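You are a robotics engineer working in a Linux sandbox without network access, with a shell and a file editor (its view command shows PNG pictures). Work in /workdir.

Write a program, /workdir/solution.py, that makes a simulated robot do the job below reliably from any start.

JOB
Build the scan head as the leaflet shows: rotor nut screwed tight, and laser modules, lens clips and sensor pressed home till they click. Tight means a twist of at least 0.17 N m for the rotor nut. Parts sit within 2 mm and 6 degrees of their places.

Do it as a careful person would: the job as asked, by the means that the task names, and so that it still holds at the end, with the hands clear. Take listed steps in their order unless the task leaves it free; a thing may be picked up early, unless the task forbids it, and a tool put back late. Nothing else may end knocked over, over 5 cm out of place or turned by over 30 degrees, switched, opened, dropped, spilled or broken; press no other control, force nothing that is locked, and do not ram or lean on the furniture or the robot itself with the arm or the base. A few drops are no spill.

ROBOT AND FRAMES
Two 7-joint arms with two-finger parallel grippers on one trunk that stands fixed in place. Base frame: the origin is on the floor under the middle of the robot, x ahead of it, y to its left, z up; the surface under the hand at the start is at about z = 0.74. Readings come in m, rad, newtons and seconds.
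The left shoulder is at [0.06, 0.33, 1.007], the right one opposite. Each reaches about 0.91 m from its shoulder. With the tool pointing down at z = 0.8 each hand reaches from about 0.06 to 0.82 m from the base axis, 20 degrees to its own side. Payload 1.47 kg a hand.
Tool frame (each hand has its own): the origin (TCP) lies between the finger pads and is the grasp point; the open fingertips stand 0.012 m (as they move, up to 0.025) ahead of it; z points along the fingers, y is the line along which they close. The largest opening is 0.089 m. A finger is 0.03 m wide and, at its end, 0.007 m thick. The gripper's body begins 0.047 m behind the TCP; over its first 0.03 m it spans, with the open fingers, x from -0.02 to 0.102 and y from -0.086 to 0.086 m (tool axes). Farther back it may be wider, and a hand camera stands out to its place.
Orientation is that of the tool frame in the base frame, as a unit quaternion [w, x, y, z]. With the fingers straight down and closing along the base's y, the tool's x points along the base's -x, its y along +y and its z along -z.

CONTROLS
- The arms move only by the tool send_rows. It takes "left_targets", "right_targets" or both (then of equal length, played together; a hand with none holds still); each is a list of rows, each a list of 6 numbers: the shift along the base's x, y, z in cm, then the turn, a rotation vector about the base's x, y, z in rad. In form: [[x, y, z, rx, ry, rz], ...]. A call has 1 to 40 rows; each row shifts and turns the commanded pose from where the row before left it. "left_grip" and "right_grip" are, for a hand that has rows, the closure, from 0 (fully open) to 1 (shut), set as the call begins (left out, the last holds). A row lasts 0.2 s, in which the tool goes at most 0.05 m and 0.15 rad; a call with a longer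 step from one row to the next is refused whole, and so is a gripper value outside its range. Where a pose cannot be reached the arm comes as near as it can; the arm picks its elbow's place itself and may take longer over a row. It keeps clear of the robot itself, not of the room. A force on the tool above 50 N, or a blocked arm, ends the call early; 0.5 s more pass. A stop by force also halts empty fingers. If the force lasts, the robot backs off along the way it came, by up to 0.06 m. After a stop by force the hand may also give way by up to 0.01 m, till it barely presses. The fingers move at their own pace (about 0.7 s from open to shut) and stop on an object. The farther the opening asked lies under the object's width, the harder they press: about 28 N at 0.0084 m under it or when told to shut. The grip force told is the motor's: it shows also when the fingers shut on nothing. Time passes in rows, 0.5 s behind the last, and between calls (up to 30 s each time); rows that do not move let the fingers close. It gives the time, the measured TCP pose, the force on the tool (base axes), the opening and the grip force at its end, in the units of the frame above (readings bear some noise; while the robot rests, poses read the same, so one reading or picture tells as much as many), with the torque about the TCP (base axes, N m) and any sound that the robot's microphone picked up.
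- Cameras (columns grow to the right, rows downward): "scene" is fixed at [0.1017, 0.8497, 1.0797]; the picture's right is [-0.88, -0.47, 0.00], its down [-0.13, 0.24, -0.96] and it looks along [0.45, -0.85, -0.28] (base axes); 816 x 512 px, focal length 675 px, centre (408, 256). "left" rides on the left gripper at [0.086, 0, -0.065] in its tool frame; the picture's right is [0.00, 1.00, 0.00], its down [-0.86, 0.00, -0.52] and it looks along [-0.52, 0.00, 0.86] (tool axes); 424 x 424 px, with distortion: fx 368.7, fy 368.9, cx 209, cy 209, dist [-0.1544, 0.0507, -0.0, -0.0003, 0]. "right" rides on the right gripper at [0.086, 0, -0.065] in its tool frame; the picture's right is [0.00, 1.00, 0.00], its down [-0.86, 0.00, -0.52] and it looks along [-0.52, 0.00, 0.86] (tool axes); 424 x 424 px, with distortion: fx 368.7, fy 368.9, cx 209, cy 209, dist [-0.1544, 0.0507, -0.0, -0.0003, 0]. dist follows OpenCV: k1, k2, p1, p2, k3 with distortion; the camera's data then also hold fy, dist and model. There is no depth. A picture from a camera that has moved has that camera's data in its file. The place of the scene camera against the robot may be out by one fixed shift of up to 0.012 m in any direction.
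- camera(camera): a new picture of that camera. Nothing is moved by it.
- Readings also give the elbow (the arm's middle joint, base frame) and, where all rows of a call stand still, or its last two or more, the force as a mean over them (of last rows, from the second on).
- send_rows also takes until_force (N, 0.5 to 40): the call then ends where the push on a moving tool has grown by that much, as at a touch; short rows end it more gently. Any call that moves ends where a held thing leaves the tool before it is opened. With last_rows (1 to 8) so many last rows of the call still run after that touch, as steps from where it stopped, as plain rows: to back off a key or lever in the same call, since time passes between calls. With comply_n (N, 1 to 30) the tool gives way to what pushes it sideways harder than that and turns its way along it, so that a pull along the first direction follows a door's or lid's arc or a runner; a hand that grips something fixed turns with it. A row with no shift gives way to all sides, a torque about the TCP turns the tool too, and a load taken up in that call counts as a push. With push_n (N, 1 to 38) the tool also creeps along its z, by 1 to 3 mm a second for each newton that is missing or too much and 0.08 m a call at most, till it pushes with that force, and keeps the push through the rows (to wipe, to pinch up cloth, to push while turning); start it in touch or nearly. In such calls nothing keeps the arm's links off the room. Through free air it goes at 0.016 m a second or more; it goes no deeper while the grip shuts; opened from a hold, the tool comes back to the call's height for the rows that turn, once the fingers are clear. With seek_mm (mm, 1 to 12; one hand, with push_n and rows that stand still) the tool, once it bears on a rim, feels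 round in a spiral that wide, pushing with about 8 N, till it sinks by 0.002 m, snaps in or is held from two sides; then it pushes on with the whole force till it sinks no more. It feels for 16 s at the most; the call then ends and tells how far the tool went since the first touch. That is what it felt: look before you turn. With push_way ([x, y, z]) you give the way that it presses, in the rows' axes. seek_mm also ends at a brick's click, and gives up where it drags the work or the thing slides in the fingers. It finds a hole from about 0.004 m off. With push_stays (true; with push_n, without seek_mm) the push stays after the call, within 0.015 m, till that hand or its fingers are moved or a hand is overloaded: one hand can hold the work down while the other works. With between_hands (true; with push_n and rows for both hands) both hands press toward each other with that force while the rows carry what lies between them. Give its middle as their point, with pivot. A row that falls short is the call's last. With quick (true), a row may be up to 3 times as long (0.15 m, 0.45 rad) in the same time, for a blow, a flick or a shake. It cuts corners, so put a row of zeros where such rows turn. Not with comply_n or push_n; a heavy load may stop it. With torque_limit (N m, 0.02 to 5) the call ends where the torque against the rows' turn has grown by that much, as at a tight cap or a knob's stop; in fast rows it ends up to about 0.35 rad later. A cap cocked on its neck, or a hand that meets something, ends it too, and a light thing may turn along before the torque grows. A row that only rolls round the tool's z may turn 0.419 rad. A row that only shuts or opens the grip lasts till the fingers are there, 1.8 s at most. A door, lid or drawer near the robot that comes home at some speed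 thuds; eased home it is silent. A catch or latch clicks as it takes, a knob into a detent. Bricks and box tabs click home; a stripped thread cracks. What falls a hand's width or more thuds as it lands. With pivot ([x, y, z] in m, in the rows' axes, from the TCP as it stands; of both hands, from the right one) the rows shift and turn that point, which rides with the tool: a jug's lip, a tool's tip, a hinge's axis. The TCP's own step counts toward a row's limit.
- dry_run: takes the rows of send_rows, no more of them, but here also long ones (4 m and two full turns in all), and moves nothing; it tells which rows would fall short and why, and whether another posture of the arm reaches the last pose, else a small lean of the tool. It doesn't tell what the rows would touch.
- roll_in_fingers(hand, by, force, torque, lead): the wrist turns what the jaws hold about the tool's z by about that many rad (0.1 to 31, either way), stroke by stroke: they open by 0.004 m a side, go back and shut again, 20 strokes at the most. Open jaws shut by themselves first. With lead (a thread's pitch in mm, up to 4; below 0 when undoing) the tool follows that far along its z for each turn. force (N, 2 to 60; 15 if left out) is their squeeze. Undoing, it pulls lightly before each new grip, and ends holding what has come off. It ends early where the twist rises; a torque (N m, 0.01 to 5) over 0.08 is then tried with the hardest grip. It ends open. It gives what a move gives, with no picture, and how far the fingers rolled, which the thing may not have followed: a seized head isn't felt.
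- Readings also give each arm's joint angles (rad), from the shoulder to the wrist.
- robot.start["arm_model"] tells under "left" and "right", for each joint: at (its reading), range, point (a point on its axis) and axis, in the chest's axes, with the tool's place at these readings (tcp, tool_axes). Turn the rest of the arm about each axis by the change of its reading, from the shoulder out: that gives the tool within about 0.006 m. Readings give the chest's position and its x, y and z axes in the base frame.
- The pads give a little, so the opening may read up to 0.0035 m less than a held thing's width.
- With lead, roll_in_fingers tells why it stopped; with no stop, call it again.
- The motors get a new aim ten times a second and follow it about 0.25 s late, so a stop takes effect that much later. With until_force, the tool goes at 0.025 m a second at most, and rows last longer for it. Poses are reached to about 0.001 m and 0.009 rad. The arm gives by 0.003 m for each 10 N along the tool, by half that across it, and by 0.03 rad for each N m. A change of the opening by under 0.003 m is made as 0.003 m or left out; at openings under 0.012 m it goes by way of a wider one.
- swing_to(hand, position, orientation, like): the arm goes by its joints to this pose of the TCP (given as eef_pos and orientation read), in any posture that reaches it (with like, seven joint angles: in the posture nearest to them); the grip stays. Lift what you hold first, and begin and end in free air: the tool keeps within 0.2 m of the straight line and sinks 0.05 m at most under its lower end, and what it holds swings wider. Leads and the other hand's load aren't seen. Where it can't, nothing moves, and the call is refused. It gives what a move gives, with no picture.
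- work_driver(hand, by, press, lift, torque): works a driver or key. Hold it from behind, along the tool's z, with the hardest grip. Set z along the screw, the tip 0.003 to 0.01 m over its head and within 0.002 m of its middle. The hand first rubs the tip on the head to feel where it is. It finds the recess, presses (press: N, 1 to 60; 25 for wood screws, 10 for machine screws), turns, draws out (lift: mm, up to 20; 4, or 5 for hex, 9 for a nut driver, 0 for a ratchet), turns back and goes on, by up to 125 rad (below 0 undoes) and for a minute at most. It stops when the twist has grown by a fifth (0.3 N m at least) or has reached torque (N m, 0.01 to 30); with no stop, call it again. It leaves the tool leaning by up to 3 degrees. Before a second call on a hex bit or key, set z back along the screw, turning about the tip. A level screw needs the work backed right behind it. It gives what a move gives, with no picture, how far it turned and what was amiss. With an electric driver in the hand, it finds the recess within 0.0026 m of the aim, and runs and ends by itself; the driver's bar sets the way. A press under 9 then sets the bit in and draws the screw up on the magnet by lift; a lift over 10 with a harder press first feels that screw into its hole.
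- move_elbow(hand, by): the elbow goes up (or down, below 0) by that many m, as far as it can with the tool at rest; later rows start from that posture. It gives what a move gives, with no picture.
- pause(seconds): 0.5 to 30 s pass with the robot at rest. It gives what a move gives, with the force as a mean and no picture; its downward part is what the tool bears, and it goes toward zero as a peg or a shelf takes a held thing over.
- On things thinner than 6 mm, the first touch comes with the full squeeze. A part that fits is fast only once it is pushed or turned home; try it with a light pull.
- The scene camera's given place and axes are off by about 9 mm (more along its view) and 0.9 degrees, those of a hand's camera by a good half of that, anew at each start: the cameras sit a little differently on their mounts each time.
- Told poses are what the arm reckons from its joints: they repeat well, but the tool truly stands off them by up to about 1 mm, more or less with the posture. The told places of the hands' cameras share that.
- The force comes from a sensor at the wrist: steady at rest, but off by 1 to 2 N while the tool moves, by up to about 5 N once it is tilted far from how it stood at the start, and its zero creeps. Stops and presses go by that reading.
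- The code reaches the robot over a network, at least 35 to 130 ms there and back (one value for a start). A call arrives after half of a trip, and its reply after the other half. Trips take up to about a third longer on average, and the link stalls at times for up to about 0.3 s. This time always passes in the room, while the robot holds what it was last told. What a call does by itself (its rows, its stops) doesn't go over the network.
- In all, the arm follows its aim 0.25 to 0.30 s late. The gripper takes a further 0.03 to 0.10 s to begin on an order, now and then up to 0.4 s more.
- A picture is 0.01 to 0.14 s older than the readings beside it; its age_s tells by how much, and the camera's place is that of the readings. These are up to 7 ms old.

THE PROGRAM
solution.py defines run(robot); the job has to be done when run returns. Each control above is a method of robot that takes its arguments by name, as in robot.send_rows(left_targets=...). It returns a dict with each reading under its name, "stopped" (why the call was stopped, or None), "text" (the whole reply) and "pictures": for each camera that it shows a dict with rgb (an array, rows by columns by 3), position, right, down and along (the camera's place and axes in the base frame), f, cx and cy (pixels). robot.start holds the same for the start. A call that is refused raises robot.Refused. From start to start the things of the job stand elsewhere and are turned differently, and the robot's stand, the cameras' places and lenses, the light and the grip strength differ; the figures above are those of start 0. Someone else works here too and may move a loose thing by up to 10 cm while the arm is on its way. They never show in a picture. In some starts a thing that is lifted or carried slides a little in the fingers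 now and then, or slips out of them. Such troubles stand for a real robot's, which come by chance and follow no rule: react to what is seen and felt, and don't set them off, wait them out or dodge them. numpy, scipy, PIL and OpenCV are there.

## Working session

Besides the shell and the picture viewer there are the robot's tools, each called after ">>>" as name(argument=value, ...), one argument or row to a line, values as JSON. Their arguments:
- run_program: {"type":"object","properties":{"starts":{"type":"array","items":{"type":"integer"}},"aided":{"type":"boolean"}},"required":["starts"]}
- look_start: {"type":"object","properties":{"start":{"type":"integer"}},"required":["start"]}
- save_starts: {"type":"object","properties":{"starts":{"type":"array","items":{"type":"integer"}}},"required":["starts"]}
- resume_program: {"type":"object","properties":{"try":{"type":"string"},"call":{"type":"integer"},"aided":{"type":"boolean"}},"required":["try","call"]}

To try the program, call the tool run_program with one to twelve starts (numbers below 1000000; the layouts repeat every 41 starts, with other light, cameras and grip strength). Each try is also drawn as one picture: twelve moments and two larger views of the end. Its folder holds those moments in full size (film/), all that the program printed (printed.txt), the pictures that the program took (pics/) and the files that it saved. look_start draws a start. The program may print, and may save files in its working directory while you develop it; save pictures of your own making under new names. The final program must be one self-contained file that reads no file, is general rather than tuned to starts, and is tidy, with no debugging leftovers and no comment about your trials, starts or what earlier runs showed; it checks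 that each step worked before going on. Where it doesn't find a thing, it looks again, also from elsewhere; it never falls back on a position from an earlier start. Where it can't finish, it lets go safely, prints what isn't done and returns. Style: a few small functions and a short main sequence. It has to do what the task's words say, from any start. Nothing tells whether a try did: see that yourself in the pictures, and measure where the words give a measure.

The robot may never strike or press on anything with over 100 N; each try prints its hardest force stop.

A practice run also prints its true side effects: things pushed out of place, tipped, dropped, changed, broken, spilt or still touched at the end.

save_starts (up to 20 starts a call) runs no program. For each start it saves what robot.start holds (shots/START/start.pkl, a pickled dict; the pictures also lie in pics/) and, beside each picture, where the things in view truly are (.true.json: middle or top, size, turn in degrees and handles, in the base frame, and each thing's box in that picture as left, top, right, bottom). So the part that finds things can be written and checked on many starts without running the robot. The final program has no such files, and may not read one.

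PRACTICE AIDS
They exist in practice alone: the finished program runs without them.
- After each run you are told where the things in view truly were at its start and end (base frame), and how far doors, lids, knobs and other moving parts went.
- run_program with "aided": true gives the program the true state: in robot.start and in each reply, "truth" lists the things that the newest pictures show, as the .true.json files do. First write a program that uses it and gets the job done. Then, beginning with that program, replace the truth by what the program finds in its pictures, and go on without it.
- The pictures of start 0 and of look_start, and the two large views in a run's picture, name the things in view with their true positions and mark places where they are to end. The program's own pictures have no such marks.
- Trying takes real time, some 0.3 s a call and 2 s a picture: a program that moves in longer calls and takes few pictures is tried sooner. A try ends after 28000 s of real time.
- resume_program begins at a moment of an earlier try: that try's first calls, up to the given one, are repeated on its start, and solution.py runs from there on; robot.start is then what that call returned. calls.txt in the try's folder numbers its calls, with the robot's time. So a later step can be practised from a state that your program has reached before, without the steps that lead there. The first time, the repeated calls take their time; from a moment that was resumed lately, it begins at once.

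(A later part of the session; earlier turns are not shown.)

```bash
cd /workdir/dev; cat src/a_base.py src/b_shapes.py src/c_sight.py
```

```text
"""Builds the scan head: mirrors, collimators, lasers, rotor, long lens, clips and sensor.

Every part is found by fitting its shape to the hand cameras' pictures, stood upright if it
lies, lined up with its place by sight, and put in by feel. Poses are 4 x 4 matrices in the
base frame, in m; shapes are drawn in mm.
"""
from contextlib import suppress
from dataclasses import dataclass
from functools import cache
from itertools import product

import cv2
import numpy as np
from numpy.linalg import inv, norm
from scipy.optimize import least_squares
from scipy.spatial.distance import cdist
from scipy.spatial.transform import Rotation

MM = 0.001
X, Y, Z = np.eye(3)


class Trouble(Exception):
    """A step did not work out."""


class Lost(Exception):
    """The job can't be finished."""


class NoWay(Trouble):
    """The arm can't get there."""


# ---------------------------------------------------------------- geometry

def rot(vector):
    return Rotation.from_rotvec(vector).as_matrix()


def rotvec(matrix):
    return Rotation.from_matrix(matrix).as_rotvec()


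def pose(position=(0, 0, 0), rotation=np.eye(3)):
    T = np.eye(4)
    T[:3, :3], T[:3, 3] = rotation, position
    return T


def spin(degrees):
    return pose(rotation=rot(Z * np.radians(degrees)))


def raised(T, height):
    return pose(Z * height) @ T


def apply(T, points):
    return points @ T[:3, :3].T + T[:3, 3]


def unit(v):
    return v / np.maximum(norm(v, axis=-1, keepdims=True), 1e-12)


def nudged(T, twist):
    """T shifted and turned about its own origin, both in the outer frame's axes."""
    return pose(T[:3, 3] + twist[:3], rot(twist[3:]) @ T[:3, :3])


def offset(A, B):
    """The twist that nudges B into A."""
    return np.r_[A[:3, 3] - B[:3, 3], rotvec(A[:3, :3] @ B[:3, :3].T)]


def align(a, b):
    """The least turn that takes the direction a to b."""
    axis = np.cross(a, b)
    return rot((unit(axis) if norm(axis) > 1e-9 else X) * np.arctan2(norm(axis), a @ b))


DOWN = np.diag([-1.0, 1.0, -1.0])
MOUNT = pose([0.086, 0, -0.065], rot(-Y * 0.5446) @ rot(Z * np.pi / 2))


# ---------------------------------------------------------------- shapes

BENCH, PLATE, WHITE, BLACK, RED, METAL, BRASS, SHINY, GREY = range(9)
TONES = np.array([  # colour under the room's amber light: of a side, and of a top
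    [(205, 88, 30), (205, 88, 30)], [(190, 80, 35), (255, 190, 95)],
    [(215, 105, 52), (250, 190, 95)], [(50, 12, 14), (85, 25, 22)],
    [(175, 8, 12), (250, 25, 45)], [(220, 115, 45), (220, 115, 45)],
    [(200, 100, 35), (255, 180, 110)], [(140, 140, 255), (255, 255, 255)], [(60, 12, 12), (135, 38, 22)]], float)
UPRIGHT = (0, 2, 1)  # axes for an outline that is drawn in x and z
INK = 0.004          # mm that a flat mark stands out


def prism(outline, low, high, material, axes=(0, 1, 2)):
    """A convex piece: two rings of corners and a material."""
    rings = np.zeros((2, len(outline), 3))
    rings[..., axes[:2]] = outline
    rings[..., axes[2]] = [[low], [high]]
    return rings * MM, material


def mirrored(*right_half):
    """The outline that has these corners and their mirror images in x."""
    half = np.array(right_half, float)
    return np.vstack([half, half[::-1] * (-1, 1)])


def box(x0, x1, y0, y1, z0, z1, material=BLACK):
    return prism([(x0, y0), (x1, y0), (x1, y1), (x0, y1)], z0, z1, material)


def disc(radius, corners=20, at=(0, 0)):
    angles = np.arange(corners) * 2 * np.pi / corners
    return np.c_[np.cos(angles), np.sin(angles)] * radius + at


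def grown(outline, by):
    along = unit(np.roll(outline, -1, 0) - outline)
    out = np.c_[along[:, 1], -along[:, 0]]
    before = np.roll(out, 1, 0)
    return outline + by * (out + before) / (1 + (out * before).sum(1))[:, None]


def placed(pieces, T):
    return [(apply(T, rings), material) for rings, material in pieces]


def socket(outline):
    inner, outer = grown(outline, 0.43), grown(outline, 3.8)
    return [prism([inner[i - 1], outer[i - 1], outer[i], inner[i]], 0, 7, BLACK)
            for i in range(len(outline))]


class Model:
    """Convex pieces, kept as planes (to cast rays) and as points along their edges."""

    def __init__(self, pieces, spacing=1.5 * MM):
        self.materials = np.array([material for _, material in pieces])
        self.middles = np.array([rings.mean((0, 1)) for rings, _ in pieces])
        self.radii = np.array([norm(r - r.mean((0, 1)), axis=2).max() for r, _ in pieces])
        self.hulls = [rings.reshape(-1, 3) for rings, _ in pieces]
        self.corners = np.vstack(self.hulls)
        self.planes, starts, ends = [], [], []
        for middle, ((a, b), _) in zip(self.middles, pieces):
            cap = np.cross(a[1] - a[0], a[2] - a[0])
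            normals = unit(np.vstack([np.cross(np.roll(a, -1, 0) - a, b - a), cap, cap]))
            on = np.vstack([a, a[0], b[0]])
            normals *= np.sign(((on - middle) * normals).sum(1))[:, None]
            self.planes.append(np.c_[normals, (normals * on).sum(1)])
            starts += [a, b, a]
            ends += [np.roll(a, -1, 0), np.roll(b, -1, 0), b]
        starts, runs = np.vstack(starts), np.vstack(ends) - np.vstack(starts)
        counts = (norm(runs, axis=1) / spacing + 0.6).astype(int)
        edge = np.repeat(np.arange(len(runs)), counts)
        share = (np.arange(len(edge)) - (np.cumsum(counts) - counts)[edge] + 0.5) / counts[edge]
        self.points = starts[edge] + runs[edge] * share[:, None]
        self.tangents = unit(runs[edge])


MIRROR_FOOT = mirrored((14, -6), (8, 6))
COLLIMATOR_FOOT = mirrored((12, -6), (12, 6))
LASER_FOOT = mirrored((10, -20), (10, 10.5), (5, 20))
SENSOR_FOOT = mirrored((9, -9), (9, 3), (3, 9))
LENS_BULGE = [(side * x, side * (6.9 + 5 * (1 - (x / 27.8) ** 2)))
              for side in (-1, 1) for x in np.linspace(-27.8, 27.8, 9)]
COLUMNS, SPINDLE = (-135, -85, -35, 15), (105, 62)
BENCH_Z, PLATE_THICKNESS = 0.74, 14 * MM


def seat(x, y, z=0, degrees=0):
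    return pose(np.array([x, y, z]) * MM) @ spin(degrees)


@dataclass(eq=False)
class Kind:
    """A sort of part. Its frame stands in the middle of its foot, z up."""
    name: str
    solids: list       # what the fingers meet
    marks: list        # what only shows
    seats: list        # its places on the plate
    folds: int         # how many turns about z look the same
    rests: list        # the directions that are up when it is laid out
    falls: list        # others that can be up after a fall
    grips: list        # lines to shut the fingers along, those good for fitting first
    fitting: int       # how many of the grips are good for fitting
    bare: float        # mm of its foot that the fingers leave free while fitting
    entry: float       # mm above its place at which it meets the rim or the shaft
    clicks: bool = False

    def __post_init__(self):
        pieces, body, material = self.solids + self.marks, Model(self.solids, MM), self.solids[0][1]
        self.model, self.coarse = Model(pieces), Model(pieces, 3 * MM)
        self.colour = {SHINY: WHITE, GREY: BLACK}.get(material, material)
        self.body, self.outline = body.corners, np.vstack([body.corners, body.points])
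        self.middle = (self.body.min(0) + self.body.max(0)) / 2
        self.radius = norm(self.body - self.middle, axis=1).max()

    def resting(self, up, x, y, degrees):
        """Its pose on the bench, with its middle over x, y."""
        R = rot(Z * np.radians(degrees)) @ align(up, Z)
        return pose([x, y, BENCH_Z - (self.body @ up).min()] - R @ self.middle * (1, 1, 0), R)

    def alike(self, A, B, within):
        """Whether two poses of it look the same."""
        return cdist(apply(A, self.model.corners), apply(B, self.model.corners)).min(1).max() < within


MIRROR = Kind(
    "beam mirror", [prism(MIRROR_FOOT, 0, 34, WHITE)],
    [box(-10.9, 10.9, -5, -2.8, 34, 34.5), box(-10.7, 10.7, -6.4, -6, 10.7, 31.1),
     box(-9.2, 9.2, -6.4 - INK, -6, 12.2, 29.6, METAL),
     *[prism(disc(2.3, 8, (x, 24.5)), 6, 6.6, BLACK, UPRIGHT) for x in (-4, 4)]],
    [seat(x, 45, 0, 45) for x in COLUMNS], 1, [Z], [-Z, Y, -Y], [Y, X, Z], 1, 17, 7)
COLLIMATOR = Kind(
    "collimator lens", [prism(mirrored((12, 0), (12, 31.2), (11.2, 32)), -6, 6, BLACK, UPRIGHT),
                        *[prism(disc(8.9, 16, (0, 22)), s * 6, s * 6.9, METAL, UPRIGHT) for s in (-1, 1)]], [],
    [seat(x, -10) for x in COLUMNS], 2, [Z], [-Z, Y, X], [X, Y, Z], 1, 16, 7)
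LASER = Kind(
    "laser module", [prism(LASER_FOOT, 0, 30, RED), prism(disc(3, 12, (0, 22)), 20, 22.8, BRASS, UPRIGHT)],
    [box(-7.9, 7.9, -15.1, 6.8, 29, 30 + INK, WHITE), prism([(-7.2, -7), (7.2, -7), (0, 5.8)], 29, 30 + 2 * INK, BLACK)],
    [seat(x, -70) for x in COLUMNS], 1, [Z, X, -X], [-Z, Y], [X, Z], 1, 14, 7, True)
POLYGON = Kind(
    "polygon mirror", [prism(disc(27, 8), 0, 12, SHINY)],
    [prism(disc(18.9, 32), -INK, 12 + INK, WHITE), prism(disc(4.5, 16), -2 * INK, 12 + 2 * INK, BLACK)],
    [seat(*SPINDLE, 13.5)], 8, [Z], [], [rot(Z * np.pi / 8 * k) @ X for k in (1, 3, 5, 7)], 4, 2, 32)
AROUND = [rot(Z * np.pi / 6 * k) @ X for k in range(6)]
RING = Kind(
    "clamp ring", [prism(disc(13.1, 24), 0, 7.7, GREY)], [prism(disc(4.4, 16), -INK, 7.7 + INK, BLACK)],
    [seat(*SPINDLE, 25.5)], 12, [Z], [X], AROUND + [Z], 6, 1.5, 20)
NUT = Kind(
    "rotor nut", [prism(disc(11.7, 24), 0, 16, WHITE)], [prism(disc(4.5, 16), -INK, 16 + INK, BLACK)],
    [seat(*SPINDLE, 33.5)], 12, [Z], [X], AROUND + [Z], 6, 3, 12)
LENS = Kind(
    "long scan lens", [box(-45, 45, -6.9, 6.9, 0, 26, WHITE), prism(LENS_BULGE, 0, 26, WHITE)], [],
    [seat(100, -22)], 2, [Z], [Y], [Y, Z], 1, 9, 25.6)
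CLIP = Kind(
    "lens clip", [box(-6.9, 6.9, -14.9, 14.9, 14.3, 17.8, RED), *[box(-6.9, 6.9, s * 11.7, s * 14.9, 0, 14.3, RED) for s in (-1, 1)]], [],
    [seat(x, -22, 12.1) for x in (60, 140)], 2, [Z, X], [-Z, Y], [Y, X], 1, 11.7, 13.5, True)
SENSOR = Kind(
    "sensor", [prism(SENSOR_FOOT, 0, 30, WHITE)],
    [box(-1.9, 1.9, 9, 9.3, 12.8, 26), prism([(-4.9, -5), (4.9, -5), (0, 5.7)], 29, 30 + INK, BLACK)],
    [seat(143, -82)], 1, [Z, X, -X], [-Z, Y], [X, Y, Z], 2, 14, 7, True)
KINDS = [MIRROR, COLLIMATOR, LASER, POLYGON, RING, NUT, LENS, CLIP, SENSOR]  # the leaflet's order


def plate_model():
    pieces = [box(-164.2, 164.2, -104.2, 104.2, -14, 0, PLATE),
              prism(disc(19.9, 32, SPINDLE), 0, 13.4, BLACK), prism(disc(4, 12, SPINDLE), 13.4, 45.5, METAL)]
    for kind, foot in ((MIRROR, MIRROR_FOOT), (COLLIMATOR, COLLIMATOR_FOOT),
                       (LASER, LASER_FOOT), (SENSOR, SENSOR_FOOT)):
        for place in kind.seats:
            pieces += placed(socket(foot), place)
    bracket = [box(45.45, 50.3, -11.4, 11.4, 0, 25.6)]
    for s in (-1, 1):
        bracket += [box(29.7, 50.3, s * 7.3, s * 11.4, 0, 25.6),
                    *[box(x, x + 2.7, s * 11.4, s * 14.2, 0, 22.8) for x in (29.7, 47.6)]]
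    return Model(pieces + placed(bracket, LENS.seats[0]) + placed(bracket, LENS.seats[0] @ spin(180)), 2 * MM)


BASE_PLATE = plate_model()


def leaning_card(x0, x1, y):
    """The room that a leaflet on its stand takes, in slices, from its lower edge back."""
    return [box(x0, x1, y + d, y + d + 10, -14, min(1.75 * d + 8, 255)) for d in range(0, 170, 10)]


LEAFLET = Model(leaning_card(-215, 215, -2), 1)
FURNITURE = Model([  # what stands fixed round the plate: a tray, a rig, another leaflet, the next table's work
    box(368, 492, -62, 62, -14, 22), box(512, 800, -100, 100, -14, 250), *leaning_card(365, 800, 190),
    box(-540, -460, -40, 170, -14, 50), box(-800, -540, -200, 400, -14, 200)], 1)


def fingertip(width):
    """How far ahead of the TCP the fingers end at this opening."""
    return np.sqrt(0.055 ** 2 - (width - 0.018) ** 2 / 4) - 0.030


def hand_pieces(width, gap=0):
    """Boxes round the hand as it opens from this width by a gap a side, in the tool frame; fingers first."""
    shut, w, tip = width / MM / 2, (width / 2 + gap) / MM, fingertip(width) / MM
    pieces = []
    for s in (-1, 1):
        pieces += [box(-16, 16, s * shut, s * (w + 7.3), tip - 19, tip),
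                   box(-16, 16, s * shut, s * (w + 14), tip - 45, tip - 18)]
    return pieces + [box(-18, 18, -w - 24, w + 24, -60, tip - 40), box(-20, 20, -w - 42, w + 42, -100, tip - 54),
                     box(-38, 38, -54, 54, -150, -77), box(62, 103, -22, 22, -88, -47),
                     box(30, 80, -12, 12, -135, -62), box(-50, 50, -50, 50, -290, -150)]


# ---------------------------------------------------------------- sight

GAMMA = 2.2


def cast(eye, rays, scene):
    """The depth and the colour that each ray meets in a list of (model, pose)."""
    depth, colour = np.full(len(rays), np.inf), np.tile(TONES[BENCH, 0], (len(rays), 1))
    axis = unit(rays.sum(0))
    fan = norm(rays - axis, axis=1).max(initial=0)
    for model, T in scene:
        origin = (eye - T[:3, 3]) @ T[:3, :3]
        to = model.middles - origin
        far = norm(to, axis=1)
        aside = norm(to - far[:, None] * (axis @ T[:3, :3]), axis=1)
        for piece in np.flatnonzero(aside < 1.2 * model.radii + fan * far):
            ray = np.flatnonzero((rays @ (T[:3, :3] @ to[piece])) ** 2 > far[piece] ** 2 - model.radii[piece] ** 2)
            if len(ray):
                planes, (side, top) = model.planes[piece], TONES[model.materials[piece]]
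                normals = planes[:, :3] @ T[:3, :3].T
                slope = normals @ rays[ray].T + 1e-12
                t = (planes[:, 3] - planes[:, :3] @ origin)[:, None] / slope
                entering = np.where(slope < 0, t, -np.inf)
                first, last = entering.max(0), np.where(slope > 0, t, np.inf).min(0)
                hit = (first > 0) & (first < np.minimum(last, depth[ray]))
                up = np.maximum(normals[entering[:, hit].argmax(0), 2:], 0)
                depth[ray[hit]], colour[ray[hit]] = first[hit], side + up * (top - side)
    return depth, colour


def sample(image, pixels, smooth=cv2.INTER_LINEAR):
    return cv2.remap(image, pixels.astype(np.float32), None, smooth, borderMode=cv2.BORDER_REPLICATE)


class View:
    """A hand camera's picture, free of distortion, with the camera's pose T."""
    SIZE, CENTRE = 464, 231.5

    def __init__(self, picture, width, correction):
        self.f = f = picture["f"]
        lens = np.array([[f, 0, picture["cx"]], [0, picture["fy"], picture["cy"]], [0, 0, 1]])
        ideal = np.array([[f, 0, self.CENTRE], [0, f, self.CENTRE], [0, 0, 1]])
        source = cv2.initUndistortRectifyMap(lens, np.array(picture["dist"], float), None, ideal,
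                                             (self.SIZE, self.SIZE), cv2.CV_32FC2)[0]
        light = sample((picture["rgb"].astype(np.float32) / 255) ** GAMMA, source, cv2.INTER_CUBIC)
        self.light = cv2.GaussianBlur(np.maximum(light, 0), (0, 0), 0.6)
        self.rgb = 255 * self.light ** (1 / GAMMA)
        axes = np.array([picture["right"], picture["down"], picture["along"]]).T
        self.told = pose(picture["position"], rot(rotvec(axes)))
        self.tool, self.T = self.told @ inv(MOUNT), self.told @ correction
        fingers = hand_pieces(width)[:4]
        self.fingers = (Model(fingers, 1), self.tool)
        self.valid = ((source > 2) & (source < len(picture["rgb"]) - 3)).all(2).astype(np.uint8)
        self.open = self.valid.copy()
        for rings, _ in fingers:
            self.blank(self.open, apply(self.tool, rings.reshape(-1, 3)))
        self.bench, self.blurred = self.bench_colour(), {}

    def bench_colour(self):
        """The commonest colour that isn't as pale as the plate or the leaflet."""
        rgb = self.rgb[::4, ::4][self.open[::4, ::4] > 0]
        greens = np.linspace(45, 125, 41)
        votes = np.exp(-np.square((rgb[:, 1, None] - greens) / 8)).sum(0)
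        return np.median(rgb[abs(rgb[:, 1] - greens[votes.argmax()]) < 15], axis=0)

    def blank(self, mask, corners):
        cv2.fillConvexPoly(mask, cv2.convexHull(self.project(corners).astype(np.int32)), 0)

    @property
    def eye(self):
        return self.T[:3, 3]

    def project(self, points):
        seen = (points - self.eye) @ self.T[:3, :3]
        return seen[..., :2] / np.maximum(seen[..., 2:], 0.01) * self.f + self.CENTRE

    def rays(self, pixels):
        return unit(np.insert(pixels - self.CENTRE, 2, self.f, -1)) @ self.T[:3, :3].T

    def shows(self, points, mask):
        """For each point, whether it falls on a set pixel of the mask."""
        u, v = np.moveaxis(np.clip(self.project(points) + 0.5, 0, self.SIZE - 1).astype(int), -1, 0)
        return mask[v, u] > 0

    def slopes(self, distance):
        """The slopes of red and green along the rows and columns, blurred by about a mm at that distance."""
        blur = max(round(self.f * MM / distance), 1)
        if blur not in self.blurred:
            soft = cv2.GaussianBlur(self.rgb[..., :2], (0, 0), blur)
            self.blurred[blur] = np.dstack(np.gradient(soft, axis=(1, 0))) * np.float32(np.hypot(blur, 1.2) / 18)
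        return self.blurred[blur]

    def edges(self, model, T, others):
        """The model's edge points that should show: each with its way across the edge, the change
        of colour there, and whether it is shiny, so that the change may go either way."""
        points = apply(T, model.points)
        across = np.cross(unit(points - self.eye), model.tangents @ T[:3, :3].T)
        keep = self.shows(points, self.valid) & (norm(across, axis=1) > 0.3) & (points[:, 2] > BENCH_Z + 2 * MM)
        points, across = points[keep], unit(across[keep])
        rays = unit(points - self.eye) + across * np.array([-1.6, -0.03, 0.03, 1.6])[:, None, None] / self.f
        depth, colour = cast(self.eye, unit(rays).reshape(-1, 3), [(model, T), self.fingers, *others])
        steps = np.diff(colour.reshape(4, -1, 3), axis=0)
        before, step, after = norm(steps, axis=2)
        keep = abs(depth.reshape(4, -1)[1:3].min(0) - norm(points - self.eye, axis=1)) < 0.5 * MM
        keep &= (step > 45) & (np.maximum(before, after) < 0.45 * step)
        shiny = (colour[:, 2] > 254).reshape(4, -1).any(0)[keep, None]
        hue = unit(np.where(shiny, (2, 2, 1), steps[1, keep]))
        return apply(inv(T), points[keep]), across[keep] @ T[:3, :3], hue, shiny

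    def match(self, T, edges, reach):
        """For each edge point: how its place goes with a nudge to T, how far off it is seen, how clearly."""
        points, across, hue = apply(T, edges[0]), edges[1] @ T[:3, :3].T, edges[2][..., None]
        if not len(points):
            return np.zeros((0, 6)), np.zeros(0), np.zeros(0)
        plane = across @ self.T[:3, :2]
        normal, steps = unit(plane)[:, None], np.arange(-reach - 1, reach + 1.01, 0.5)
        line = self.project(points)[:, None] + normal * steps[:, None]
        profile = sum(sample(self.light, line + k * normal[..., ::-1] * (1, -1), cv2.INTER_CUBIC) for k in (-1, 0, 1)) / 3
        profile /= np.sqrt(profile.mean(1, keepdims=True) + 0.01)
        rise = ((profile[:, 2:] - profile[:, :-2]) @ hue)[..., 0]
        rise = np.where(edges[3], abs(rise), rise)
        left, middle, right, steps = rise[:, :-2], rise[:, 1:-1], rise[:, 2:], steps[2:-2]
        peaks = middle * ((middle >= left) & (middle > right))
        best = np.arange(len(points)), (peaks * np.exp(-0.5 * (steps / reach) ** 2)).argmax(1)
        bend = np.minimum(left[best] + right[best] - 2 * middle[best], -1e-9)
        distance = steps[best[1]] + 0.5 * np.clip((left[best] - right[best]) / bend / 2, -1, 1)
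        slope = across * (self.f / ((points - self.eye) @ self.T[:3, 2]) / norm(plane, axis=1))[:, None]
        return np.c_[slope, np.cross(points - T[:3, 3], slope)], distance, np.clip((peaks[best] - 0.015) / 0.045, 0, 1)


@dataclass
class Fit:
    T: np.ndarray
    doubt: np.ndarray  # the covariance of a nudge to T
    expected: int      # how many edge points should show
    share: float       # the share of them that does

    @property
    def evidence(self):
        return np.sqrt(self.expected) * (self.share - 0.4)


def fit(model, T, views, others, spread, reaches=(5, 3, 2), axes=np.eye(3)):
    """Lays a model's edges on those in the pictures; T may be off by spread, along and about the axes."""
    frame, start = np.kron(np.eye(2), axes), T
    prior = frame @ np.diag(1 / np.square(spread)) @ frame.T
    for count, reach in enumerate(reaches):
        if count % 3 == 0:
            edges = [view.edges(model, T, others) for view in views]
        matches = [view.match(T, its_edges, reach) for view, its_edges in zip(views, edges)]
        slopes, distances, clarity = map(np.concatenate, zip(*matches))
        step = np.zeros(6)
        for tolerance in np.geomspace(reach / 2, reach / 6, 5):
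            weighted = slopes.T * clarity / (1 + ((distances - slopes @ step) / tolerance) ** 2)
            doubt = inv(weighted @ slopes + prior)
            step = doubt @ (weighted @ distances + prior @ offset(start, T))
        T = nudged(T, step)
    found = clarity @ (abs(distances - slopes @ step) < 1)
    return Fit(T, doubt, len(clarity), found / max(len(clarity), 1))


def spread(level, height, tilt, turn):
    """Six doubts from mm across and along z, and degrees of tilt and of turn."""
    return np.r_[np.array([level, level, height]) * MM, np.radians([tilt, tilt, turn])]


def calibrated(sightings, plate):
    """The camera's true seat on the hand and the plate's pose, from (view, fit of the plate) pairs."""
    arm_noise = np.diag(np.square(spread(0.4, 0.4, 0.08, 0.08)))
    plate = pose([*plate[:2, 3], BENCH_Z + PLATE_THICKNESS], align(plate[:3, 2], Z) @ plate[:3, :3])

    def misfit(x):
        correction, moved = nudged(np.eye(4), x[:6]), nudged(plate, x[6:])
        return np.concatenate([x / np.r_[spread(6, 6, 0.6, 0.6), spread(30, 1, 0.05, 5)]] + [
            np.linalg.solve(np.linalg.cholesky(found.doubt + arm_noise),
                            offset(view.told @ correction @ inv(view.T) @ found.T, moved))
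            for view, found in sightings])

    x = least_squares(misfit, np.zeros(12), x_scale=MM).x
    return nudged(np.eye(4), x[:6]), nudged(plate, x[6:])
```

```bash
cd /workdir/dev; cat src/d_arm.py src/e_find.py src/f_world.py
```

```text
# ---------------------------------------------------------------- arms

OPEN = 0.0888


class Arm:
    """One arm: its readings, its kinematics and its plain moves."""

    def __init__(self, robot, side):
        self.robot, self.side, self.reply = robot, side, robot.start
        model = robot.start["arm_model"][side]
        chest = pose(robot.start["chest position"], np.array(robot.start["chest axes"]).T)
        self.zero, self.limits = np.array(model["at"]), np.array(model["range"])
        self.pivots, self.axes = apply(chest, np.array(model["point"])), np.array(model["axis"]) @ chest[:3, :3].T
        self.end = chest @ pose(model["tcp"], np.array(model["tool_axes"]).T)
        self.shoulder, self.aim, self.correction = self.pivots[0], self.tool, np.eye(4)
        self.other, self.load, self.parked, self.barred, self.heard = None, None, False, [], ""

    def reading(self, name):
        return np.array(self.reply[f"{self.side}_{name}"])

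    @property
    def tool(self):
        turn = Rotation.from_quat(np.roll(self.reading("orientation"), -1))
        return pose(self.reading("eef_pos"), turn.as_matrix())

    @property
    def width(self):
        return float(self.reading("width"))

    def chain(self, joints):
        """For rows of joint angles: the tool's poses, and the joints' places and axes."""
        turns = rot((self.axes * (joints - self.zero)[..., None]).reshape(-1, 3)).reshape(-1, 7, 3, 3)
        T, pivots, axes = np.tile(np.eye(4), (len(joints), 1, 1)), [], []
        for i, (pivot, axis) in enumerate(zip(self.pivots, self.axes)):
            pivots.append(T[:, :3, :3] @ pivot + T[:, :3, 3])
            axes.append(T[:, :3, :3] @ axis)
            T[:, :3, :3] = T[:, :3, :3] @ turns[:, i]
            T[:, :3, 3] = pivots[-1] - T[:, :3, :3] @ pivot
        return T @ self.end, np.stack(pivots, 1), np.stack(axes, 1)

    def postures(self, goals):
        """An elbow-up posture for each tool pose, the wrist's place in it, and whether it is a good one."""
        out = goals[:, :3, 3] - 0.2 * goals[:, :3, 2] - self.shoulder
        joints = np.tile([0, 0.3, 0, 1.6, 0, 1.2, 0], (len(goals), 1))
        joints[:, 0] = np.arctan2(out[:, 1], out[:, 0]) * self.axes[0, 2]
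        roll = self.chain(joints)[0].transpose(0, 2, 1)[:, :3, :3] @ goals[:, :3, :3]
        joints[:, 6] = -np.arctan2(roll[:, 1, 0] - roll[:, 0, 1], roll[:, 0, 0] + roll[:, 1, 1])
        for _ in range(10):
            tools, pivots, axes = self.chain(joints)
            turn = rotvec(goals[:, :3, :3] @ tools[:, :3, :3].transpose(0, 2, 1))
            error = np.c_[goals[:, :3, 3] - tools[:, :3, 3], 0.2 * turn]
            effect = np.concatenate([np.cross(axes, tools[:, None, :3, 3] - pivots), 0.2 * axes], 2)
            effect[:, 2] = 0  # the upper arm doesn't roll
            step = (effect @ np.linalg.solve(effect.transpose(0, 2, 1) @ effect + 1e-4 * np.eye(6), error[..., None]))[..., 0]
            joints += step / np.maximum(1, abs(step).max(1, keepdims=True) / 0.7)
        joints[:, 6] = (joints[:, 6] + np.pi) % (2 * np.pi) - np.pi
        wrist = pivots[:, 5]
        good = (norm(error, axis=1) < MM) & (norm(wrist - self.shoulder, axis=1) < 0.64) & (wrist[:, 0] > 0.14)
        good &= np.minimum(joints - self.limits[:, 0], self.limits[:, 1] - joints).min(1) > 0.14
        for barred in self.barred:
            good &= abs(joints - barred).max(1) > 0.2
        return joints, wrist, good & (joints[:, 5] > 0.25)

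    def call(self, control, **arguments):
        """Uses a control of the robot. Returns why it was stopped, if it was."""
        try:
            self.reply = getattr(self.robot, control)(**arguments)
        except self.robot.Refused as refusal:
            raise NoWay(refusal)
        self.heard += self.reply.get("heard", "")
        return self.reply["stopped"]

    def send(self, path, **options):
        """Plays tool poses as rows."""
        rows, scale = [], np.repeat([100, 1], 3)
        for T in path:
            row = offset(T, self.aim) * scale
            rows.append(np.r_[row[:3].round(2), row[3:].round(3)])
            self.aim = nudged(self.aim, rows[-1] / scale)
        stopped = self.call("send_rows", **{f"{self.side}_targets": np.array(rows).tolist()}, **options)
        if stopped or "push_n" in options:
            self.aim = self.tool
        return stopped

    def move(self, goal, step=0.04, **options):
        """Goes straight to a pose."""
        way = offset(goal, self.aim)
        count = min(int(max(norm(way[:3]) / step, norm(way[3:]) / 0.1)) + 1, 40)
        return self.send([nudged(self.aim, way * (i + 1) / count) for i in range(count)], **options)

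    def grip(self, width):
        self.send([self.aim], **{f"{self.side}_grip": float(np.clip(1 - width / OPEN, 0, 1))})

    def swing(self, goal, joints):
        stopped = self.call("swing_to", hand=self.side, position=goal[:3, 3].tolist(), like=joints.tolist(),
                            orientation=np.roll(Rotation.from_matrix(goal[:3, :3]).as_quat(), 1).tolist())
        self.aim = self.tool if stopped else goal
        return stopped

    def look(self):
        return View(self.robot.camera(camera=self.side)["pictures"][self.side], self.width, self.correction)


# ---------------------------------------------------------------- telling parts apart

CELL = 3 * MM
GRID = np.stack(np.meshgrid(np.arange(0.1, 1.1, CELL), np.arange(-0.85, 0.75, CELL), BENCH_Z, indexing="ij"), -1)[:, :, 0]


def contrast(rgb, bench=TONES[BENCH, 0]):
    """Red and green against the bench's; the light holds next to no blue."""
    return np.log((rgb[..., :2] + 25) / (bench[:2] + 25))


def morph(image, how, across, along):
    return cv2.morphologyEx(image, how, np.ones((int(along / CELL) | 1, int(across / CELL) | 1), np.uint8))


def find_plate(views):
    """The plate's rough pose, by matching its picture from above."""
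    def pattern(green, shown):
        logs = np.log(green + 20) * shown
        return np.float32(logs - shown * cv2.GaussianBlur(logs, (0, 0), 5) / (cv2.GaussianBlur(shown, (0, 0), 5) + 1e-3))

    span, top = np.arange(-70, 71) * CELL, GRID + Z * PLATE_THICKNESS
    seen = sum(pattern(sample(v.rgb, v.project(top))[..., 1], 1.0 * v.shows(top, v.open)) for v in views)
    rays = unit(np.stack(np.meshgrid(span, span, -5, indexing="ij"), -1).reshape(-1, 3))
    green = cast(5 * Z, rays, [(BASE_PLATE, np.eye(4))])[1][:, 1].reshape(len(span), -1)
    drawn, tries = pattern(cv2.GaussianBlur(green, (0, 0), 0.7), np.ones_like(green)), []
    for degrees in np.arange(-120.0, -59, 2):
        turned = cv2.warpAffine(drawn, cv2.getRotationMatrix2D((70, 70), degrees, 1), drawn.shape)
        scores = cv2.filter2D(seen, -1, turned, borderType=cv2.BORDER_CONSTANT)
        tries.append((scores.max(), pose(top.reshape(-1, 3)[scores.argmax()]) @ spin(degrees)))
    return max(tries, key=lambda t: t[0])[1]


def find_leaflet(views, plate):
    """The pose of the leaflet's stand behind the plate: where a pale sheet is paler than its surround."""
    slope = np.array([0, 0.5, 0.866])
    inside, outside = (np.array(
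        [X * x + slope * gap for gap in gaps for x in np.linspace(-0.2, 0.2, 15)]
        + [X * side * (0.21 - gap) + slope * up for gap in gaps for side in (-1, 1) for up in np.linspace(0.02, 0.2, 8)])
        for gaps in ((0.006, 0.012), (-0.004, -0.010)))
    poses = np.array([plate @ seat(x, y, 0, degrees) for x in range(-132, 133, 6)
                      for y in range(220, 300, 4) for degrees in range(-16, 17, 2)])
    scores = 0
    for view in views:
        pale = np.clip(contrast(view.rgb, view.bench)[..., 1] / 0.4, 0, 1).astype(np.float32)
        a, b = ((poses[:, :3, :3] @ (points - Z * 0.011).T + poses[:, :3, 3:]).transpose(0, 2, 1)
                for points in (inside, outside))
        shown = view.shows(a, view.open) & view.shows(b, view.open)
        scores += ((sample(pale, view.project(a)) - sample(pale, view.project(b))) * shown).sum(1)
    return poses[scores.argmax()]


def blots(view, scene):
    """Spots on the bench that nothing in the scene explains, each with its colour, the largest first."""
    free = view.open.copy()
    for model, T in scene:
        for corners in model.hulls:
            view.blank(free, apply(T, corners))
    shown = view.shows(GRID, cv2.erode(free, np.ones((7, 7), np.uint8)))
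    red, green = np.moveaxis(contrast(sample(view.rgb, view.project(GRID)), view.bench), -1, 0) * shown
    bare = cv2.blur(1.0 * shown * (abs(green) < 0.35), (31, 31)) / (cv2.blur(1.0 * shown, (31, 31)) + 0.05)
    found = []
    for material, image, least in ((WHITE, green, 0.25), (RED, red - green, 0.45), (BLACK, -red, 0.38)):
        lines = np.maximum(morph(image, cv2.MORPH_OPEN, 0, 0.13), morph(image, cv2.MORPH_OPEN, 0.13, 0))
        mask = ((image - np.maximum(lines, 0) > least) & (bare > 0.4)).astype(np.uint8)
        _, labels, stats, _ = cv2.connectedComponentsWithStats(morph(mask, cv2.MORPH_CLOSE, 0.008, 0.008))
        for label in np.flatnonzero((stats[:, 4] > 7) & (stats[:, 4] < 600)):
            middle = GRID[labels == label].mean(0)
            ray = view.eye - middle
            found.append((stats[label, 4], middle + ray / ray[2] * 0.014, material))
    return [blot[1:] for blot in sorted(found, key=lambda blot: -blot[0])]


RESTING = spread(4, 0.6, 0.4, 12)


def slid(view, model, T, slack):
    """Slides a model's edges over the picture by up to slack: the best pose, and its score."""
    points, across, hue, shiny = view.edges(model, T, [])
    if len(points) < 5:
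        return T, -np.inf
    span = np.arange(-slack, slack + MM, 1.8 * MM)
    shifts = np.stack(np.meshgrid(span, span, 0), -1).reshape(-1, 3)
    middle = apply(T, points.mean(0))
    pixels = view.project(apply(T, points))[:, None] + view.project(middle + shifts) - view.project(middle)
    ways = unit(across @ T[:3, :3].T @ view.T[:3, :2])[:, :, None] * hue[:, None, :2]
    rises = sample(view.slopes(norm(middle - view.eye)), pixels) @ ways.reshape(-1, 4, 1).astype(np.float32)
    scores = (np.clip(np.where(shiny, abs(rises[..., 0]), rises[..., 0]), -0.5, 1) - 0.4).sum(0)
    return pose(shifts[scores.argmax()]) @ T, scores.max()


@dataclass
class Guess:
    kind: Kind
    T: np.ndarray
    evidence: float


def distinct(guesses, within, most):
    """The best guesses that differ from each other."""
    kept = []
    for guess in sorted(guesses, key=lambda guess: -guess.evidence):
        if len(kept) < most and not any(g.kind is guess.kind and g.kind.alike(g.T, guess.T, within) for g in kept):
            kept.append(guess)
    return kept


def weighed(guess, view, others):
    """A guess at a resting part, fitted to one more picture, with what that adds to the evidence."""
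    found = fit(guess.kind.model, guess.T, [view], others, RESTING, (4, 3, 2, 2))
    return Guess(guess.kind, found.T, guess.evidence + found.evidence)


def guesses(view, spot, kinds, others, fallen):
    """What may rest on the bench at a spot, the likeliest first."""
    rough = [Guess(kind, *slid(view, kind.coarse, kind.resting(up, *spot[:2], degrees), 0.0162))
             for kind in kinds for up in kind.rests + kind.falls * fallen
             for degrees in np.arange(0, 360 / kind.folds if up[2] else 360, np.degrees(0.0045 / kind.radius))]
    least = max(0.4 * max(guess.evidence for guess in rough), 1)
    rough = distinct([guess for guess in rough if guess.evidence > least], 6 * MM, 10)
    priors = [Guess(g.kind, g.T, -0.6 * (max(g.kind.rests @ g.T[2, :3]) < 0.9)) for g in rough]
    return distinct([weighed(guess, view, others) for guess in priors], 4 * MM, 4)


# ---------------------------------------------------------------- what is where

@dataclass(eq=False)
class Part:
    kind: Kind
    T: np.ndarray
    place: int = None  # which of its kind's places it has been put in

    @property
    def middle(self):
        return apply(self.T, self.kind.middle)


class Bench:
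    """The plate, the leaflet and the parts, as last seen."""

    def __init__(self, plate):
        self.plate, self.parts = plate, []
        self.lost, self.upset = plate[:3, 3], False  # where a part last went missing; whether any may have fallen
        self.leaflets = [plate @ seat(x, 200) for x in (-130, 130)]  # anywhere here, till it has been seen

    def scene(self, without=None):
        return [(BASE_PLATE, self.plate)] + [(p.kind.model, p.T) for p in self.parts if p is not without]

    def furniture(self):
        return [(FURNITURE, self.plate)] + [(LEAFLET, T) for T in self.leaflets]

    def relief(self, without=None):
        return Relief(self.scene(without) + self.furniture())

    def loose(self, kind=None):
        return [p for p in self.parts if p.place is None and kind in (None, p.kind)]

    def near(self, spot, distance):
        return [p for p in self.parts if norm((p.middle - spot)[:2]) < distance]

    def notice(self, view, without=None):
        """Brings the loose parts up to date with a picture, and adds those that are new in it."""
        for part in self.loose():
            if part is not without and view.shows(apply(part.T, part.kind.body), view.open).all():
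                found = fit(part.kind.model, part.T, [view], self.scene(part), RESTING, (4, 3, 2))
                if found.expected > 20 and found.share < 0.4:
                    self.identify(view, part.middle, part.kind.colour, part)
        for spot, colour in blots(view, self.scene() + self.furniture()):
            if apply(inv(self.plate), spot)[1] > -0.2 and not self.near(spot, 0.022):
                self.identify(view, spot, colour)

    def identify(self, view, spot, colour, old=None):
        """Notes the part that a picture shows at a spot, in place of the old note."""
        kinds = [kind for kind in KINDS if kind.colour == colour]
        for guess in guesses(view, spot, kinds, self.scene(old), self.upset)[:1]:
            if view.shows(apply(guess.T, guess.kind.body), view.open).all() and guess.evidence > 1.7:
                self.parts = [p for p in self.parts if p is not old] + [Part(guess.kind, guess.T)]

    def lose(self, part):
        self.parts.remove(part)
        self.lost = part.middle


class Relief:
    """How high things stand over each spot of the bench."""
    CORNER, STEP, SHAPE = np.array([0, -0.9]), 1.5 * MM, (1200, 800)

    def __init__(self, scene):
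        self.maps = {0: np.full(self.SHAPE, BENCH_Z, np.float32)}
        hulls = [apply(T, corners) for model, T in scene for corners in model.hulls]
        for corners in sorted(hulls, key=lambda corners: corners[:, 2].max()):
            cv2.fillConvexPoly(self.maps[0], cv2.convexHull(self.cells(corners)), corners[:, 2].max())

    def cells(self, points):
        return ((points[..., :2] - self.CORNER) / self.STEP + 0.5).astype(np.int32)

    def room(self, points, margin):
        """The least height of each set of points over whatever stands within the margin of them."""
        if margin not in self.maps:
            size = 2 * round(margin / self.STEP) + 1
            shape = cv2.MORPH_ELLIPSE if size < 20 else cv2.MORPH_RECT
            self.maps[margin] = cv2.dilate(self.maps[0], cv2.getStructuringElement(shape, (size, size)))
        u, v = np.moveaxis(self.cells(points), -1, 0)
        under = self.maps[margin][v.clip(0, self.SHAPE[0] - 1), u.clip(0, self.SHAPE[1] - 1)]
        return (points[..., 2] - under).min(-1)
```

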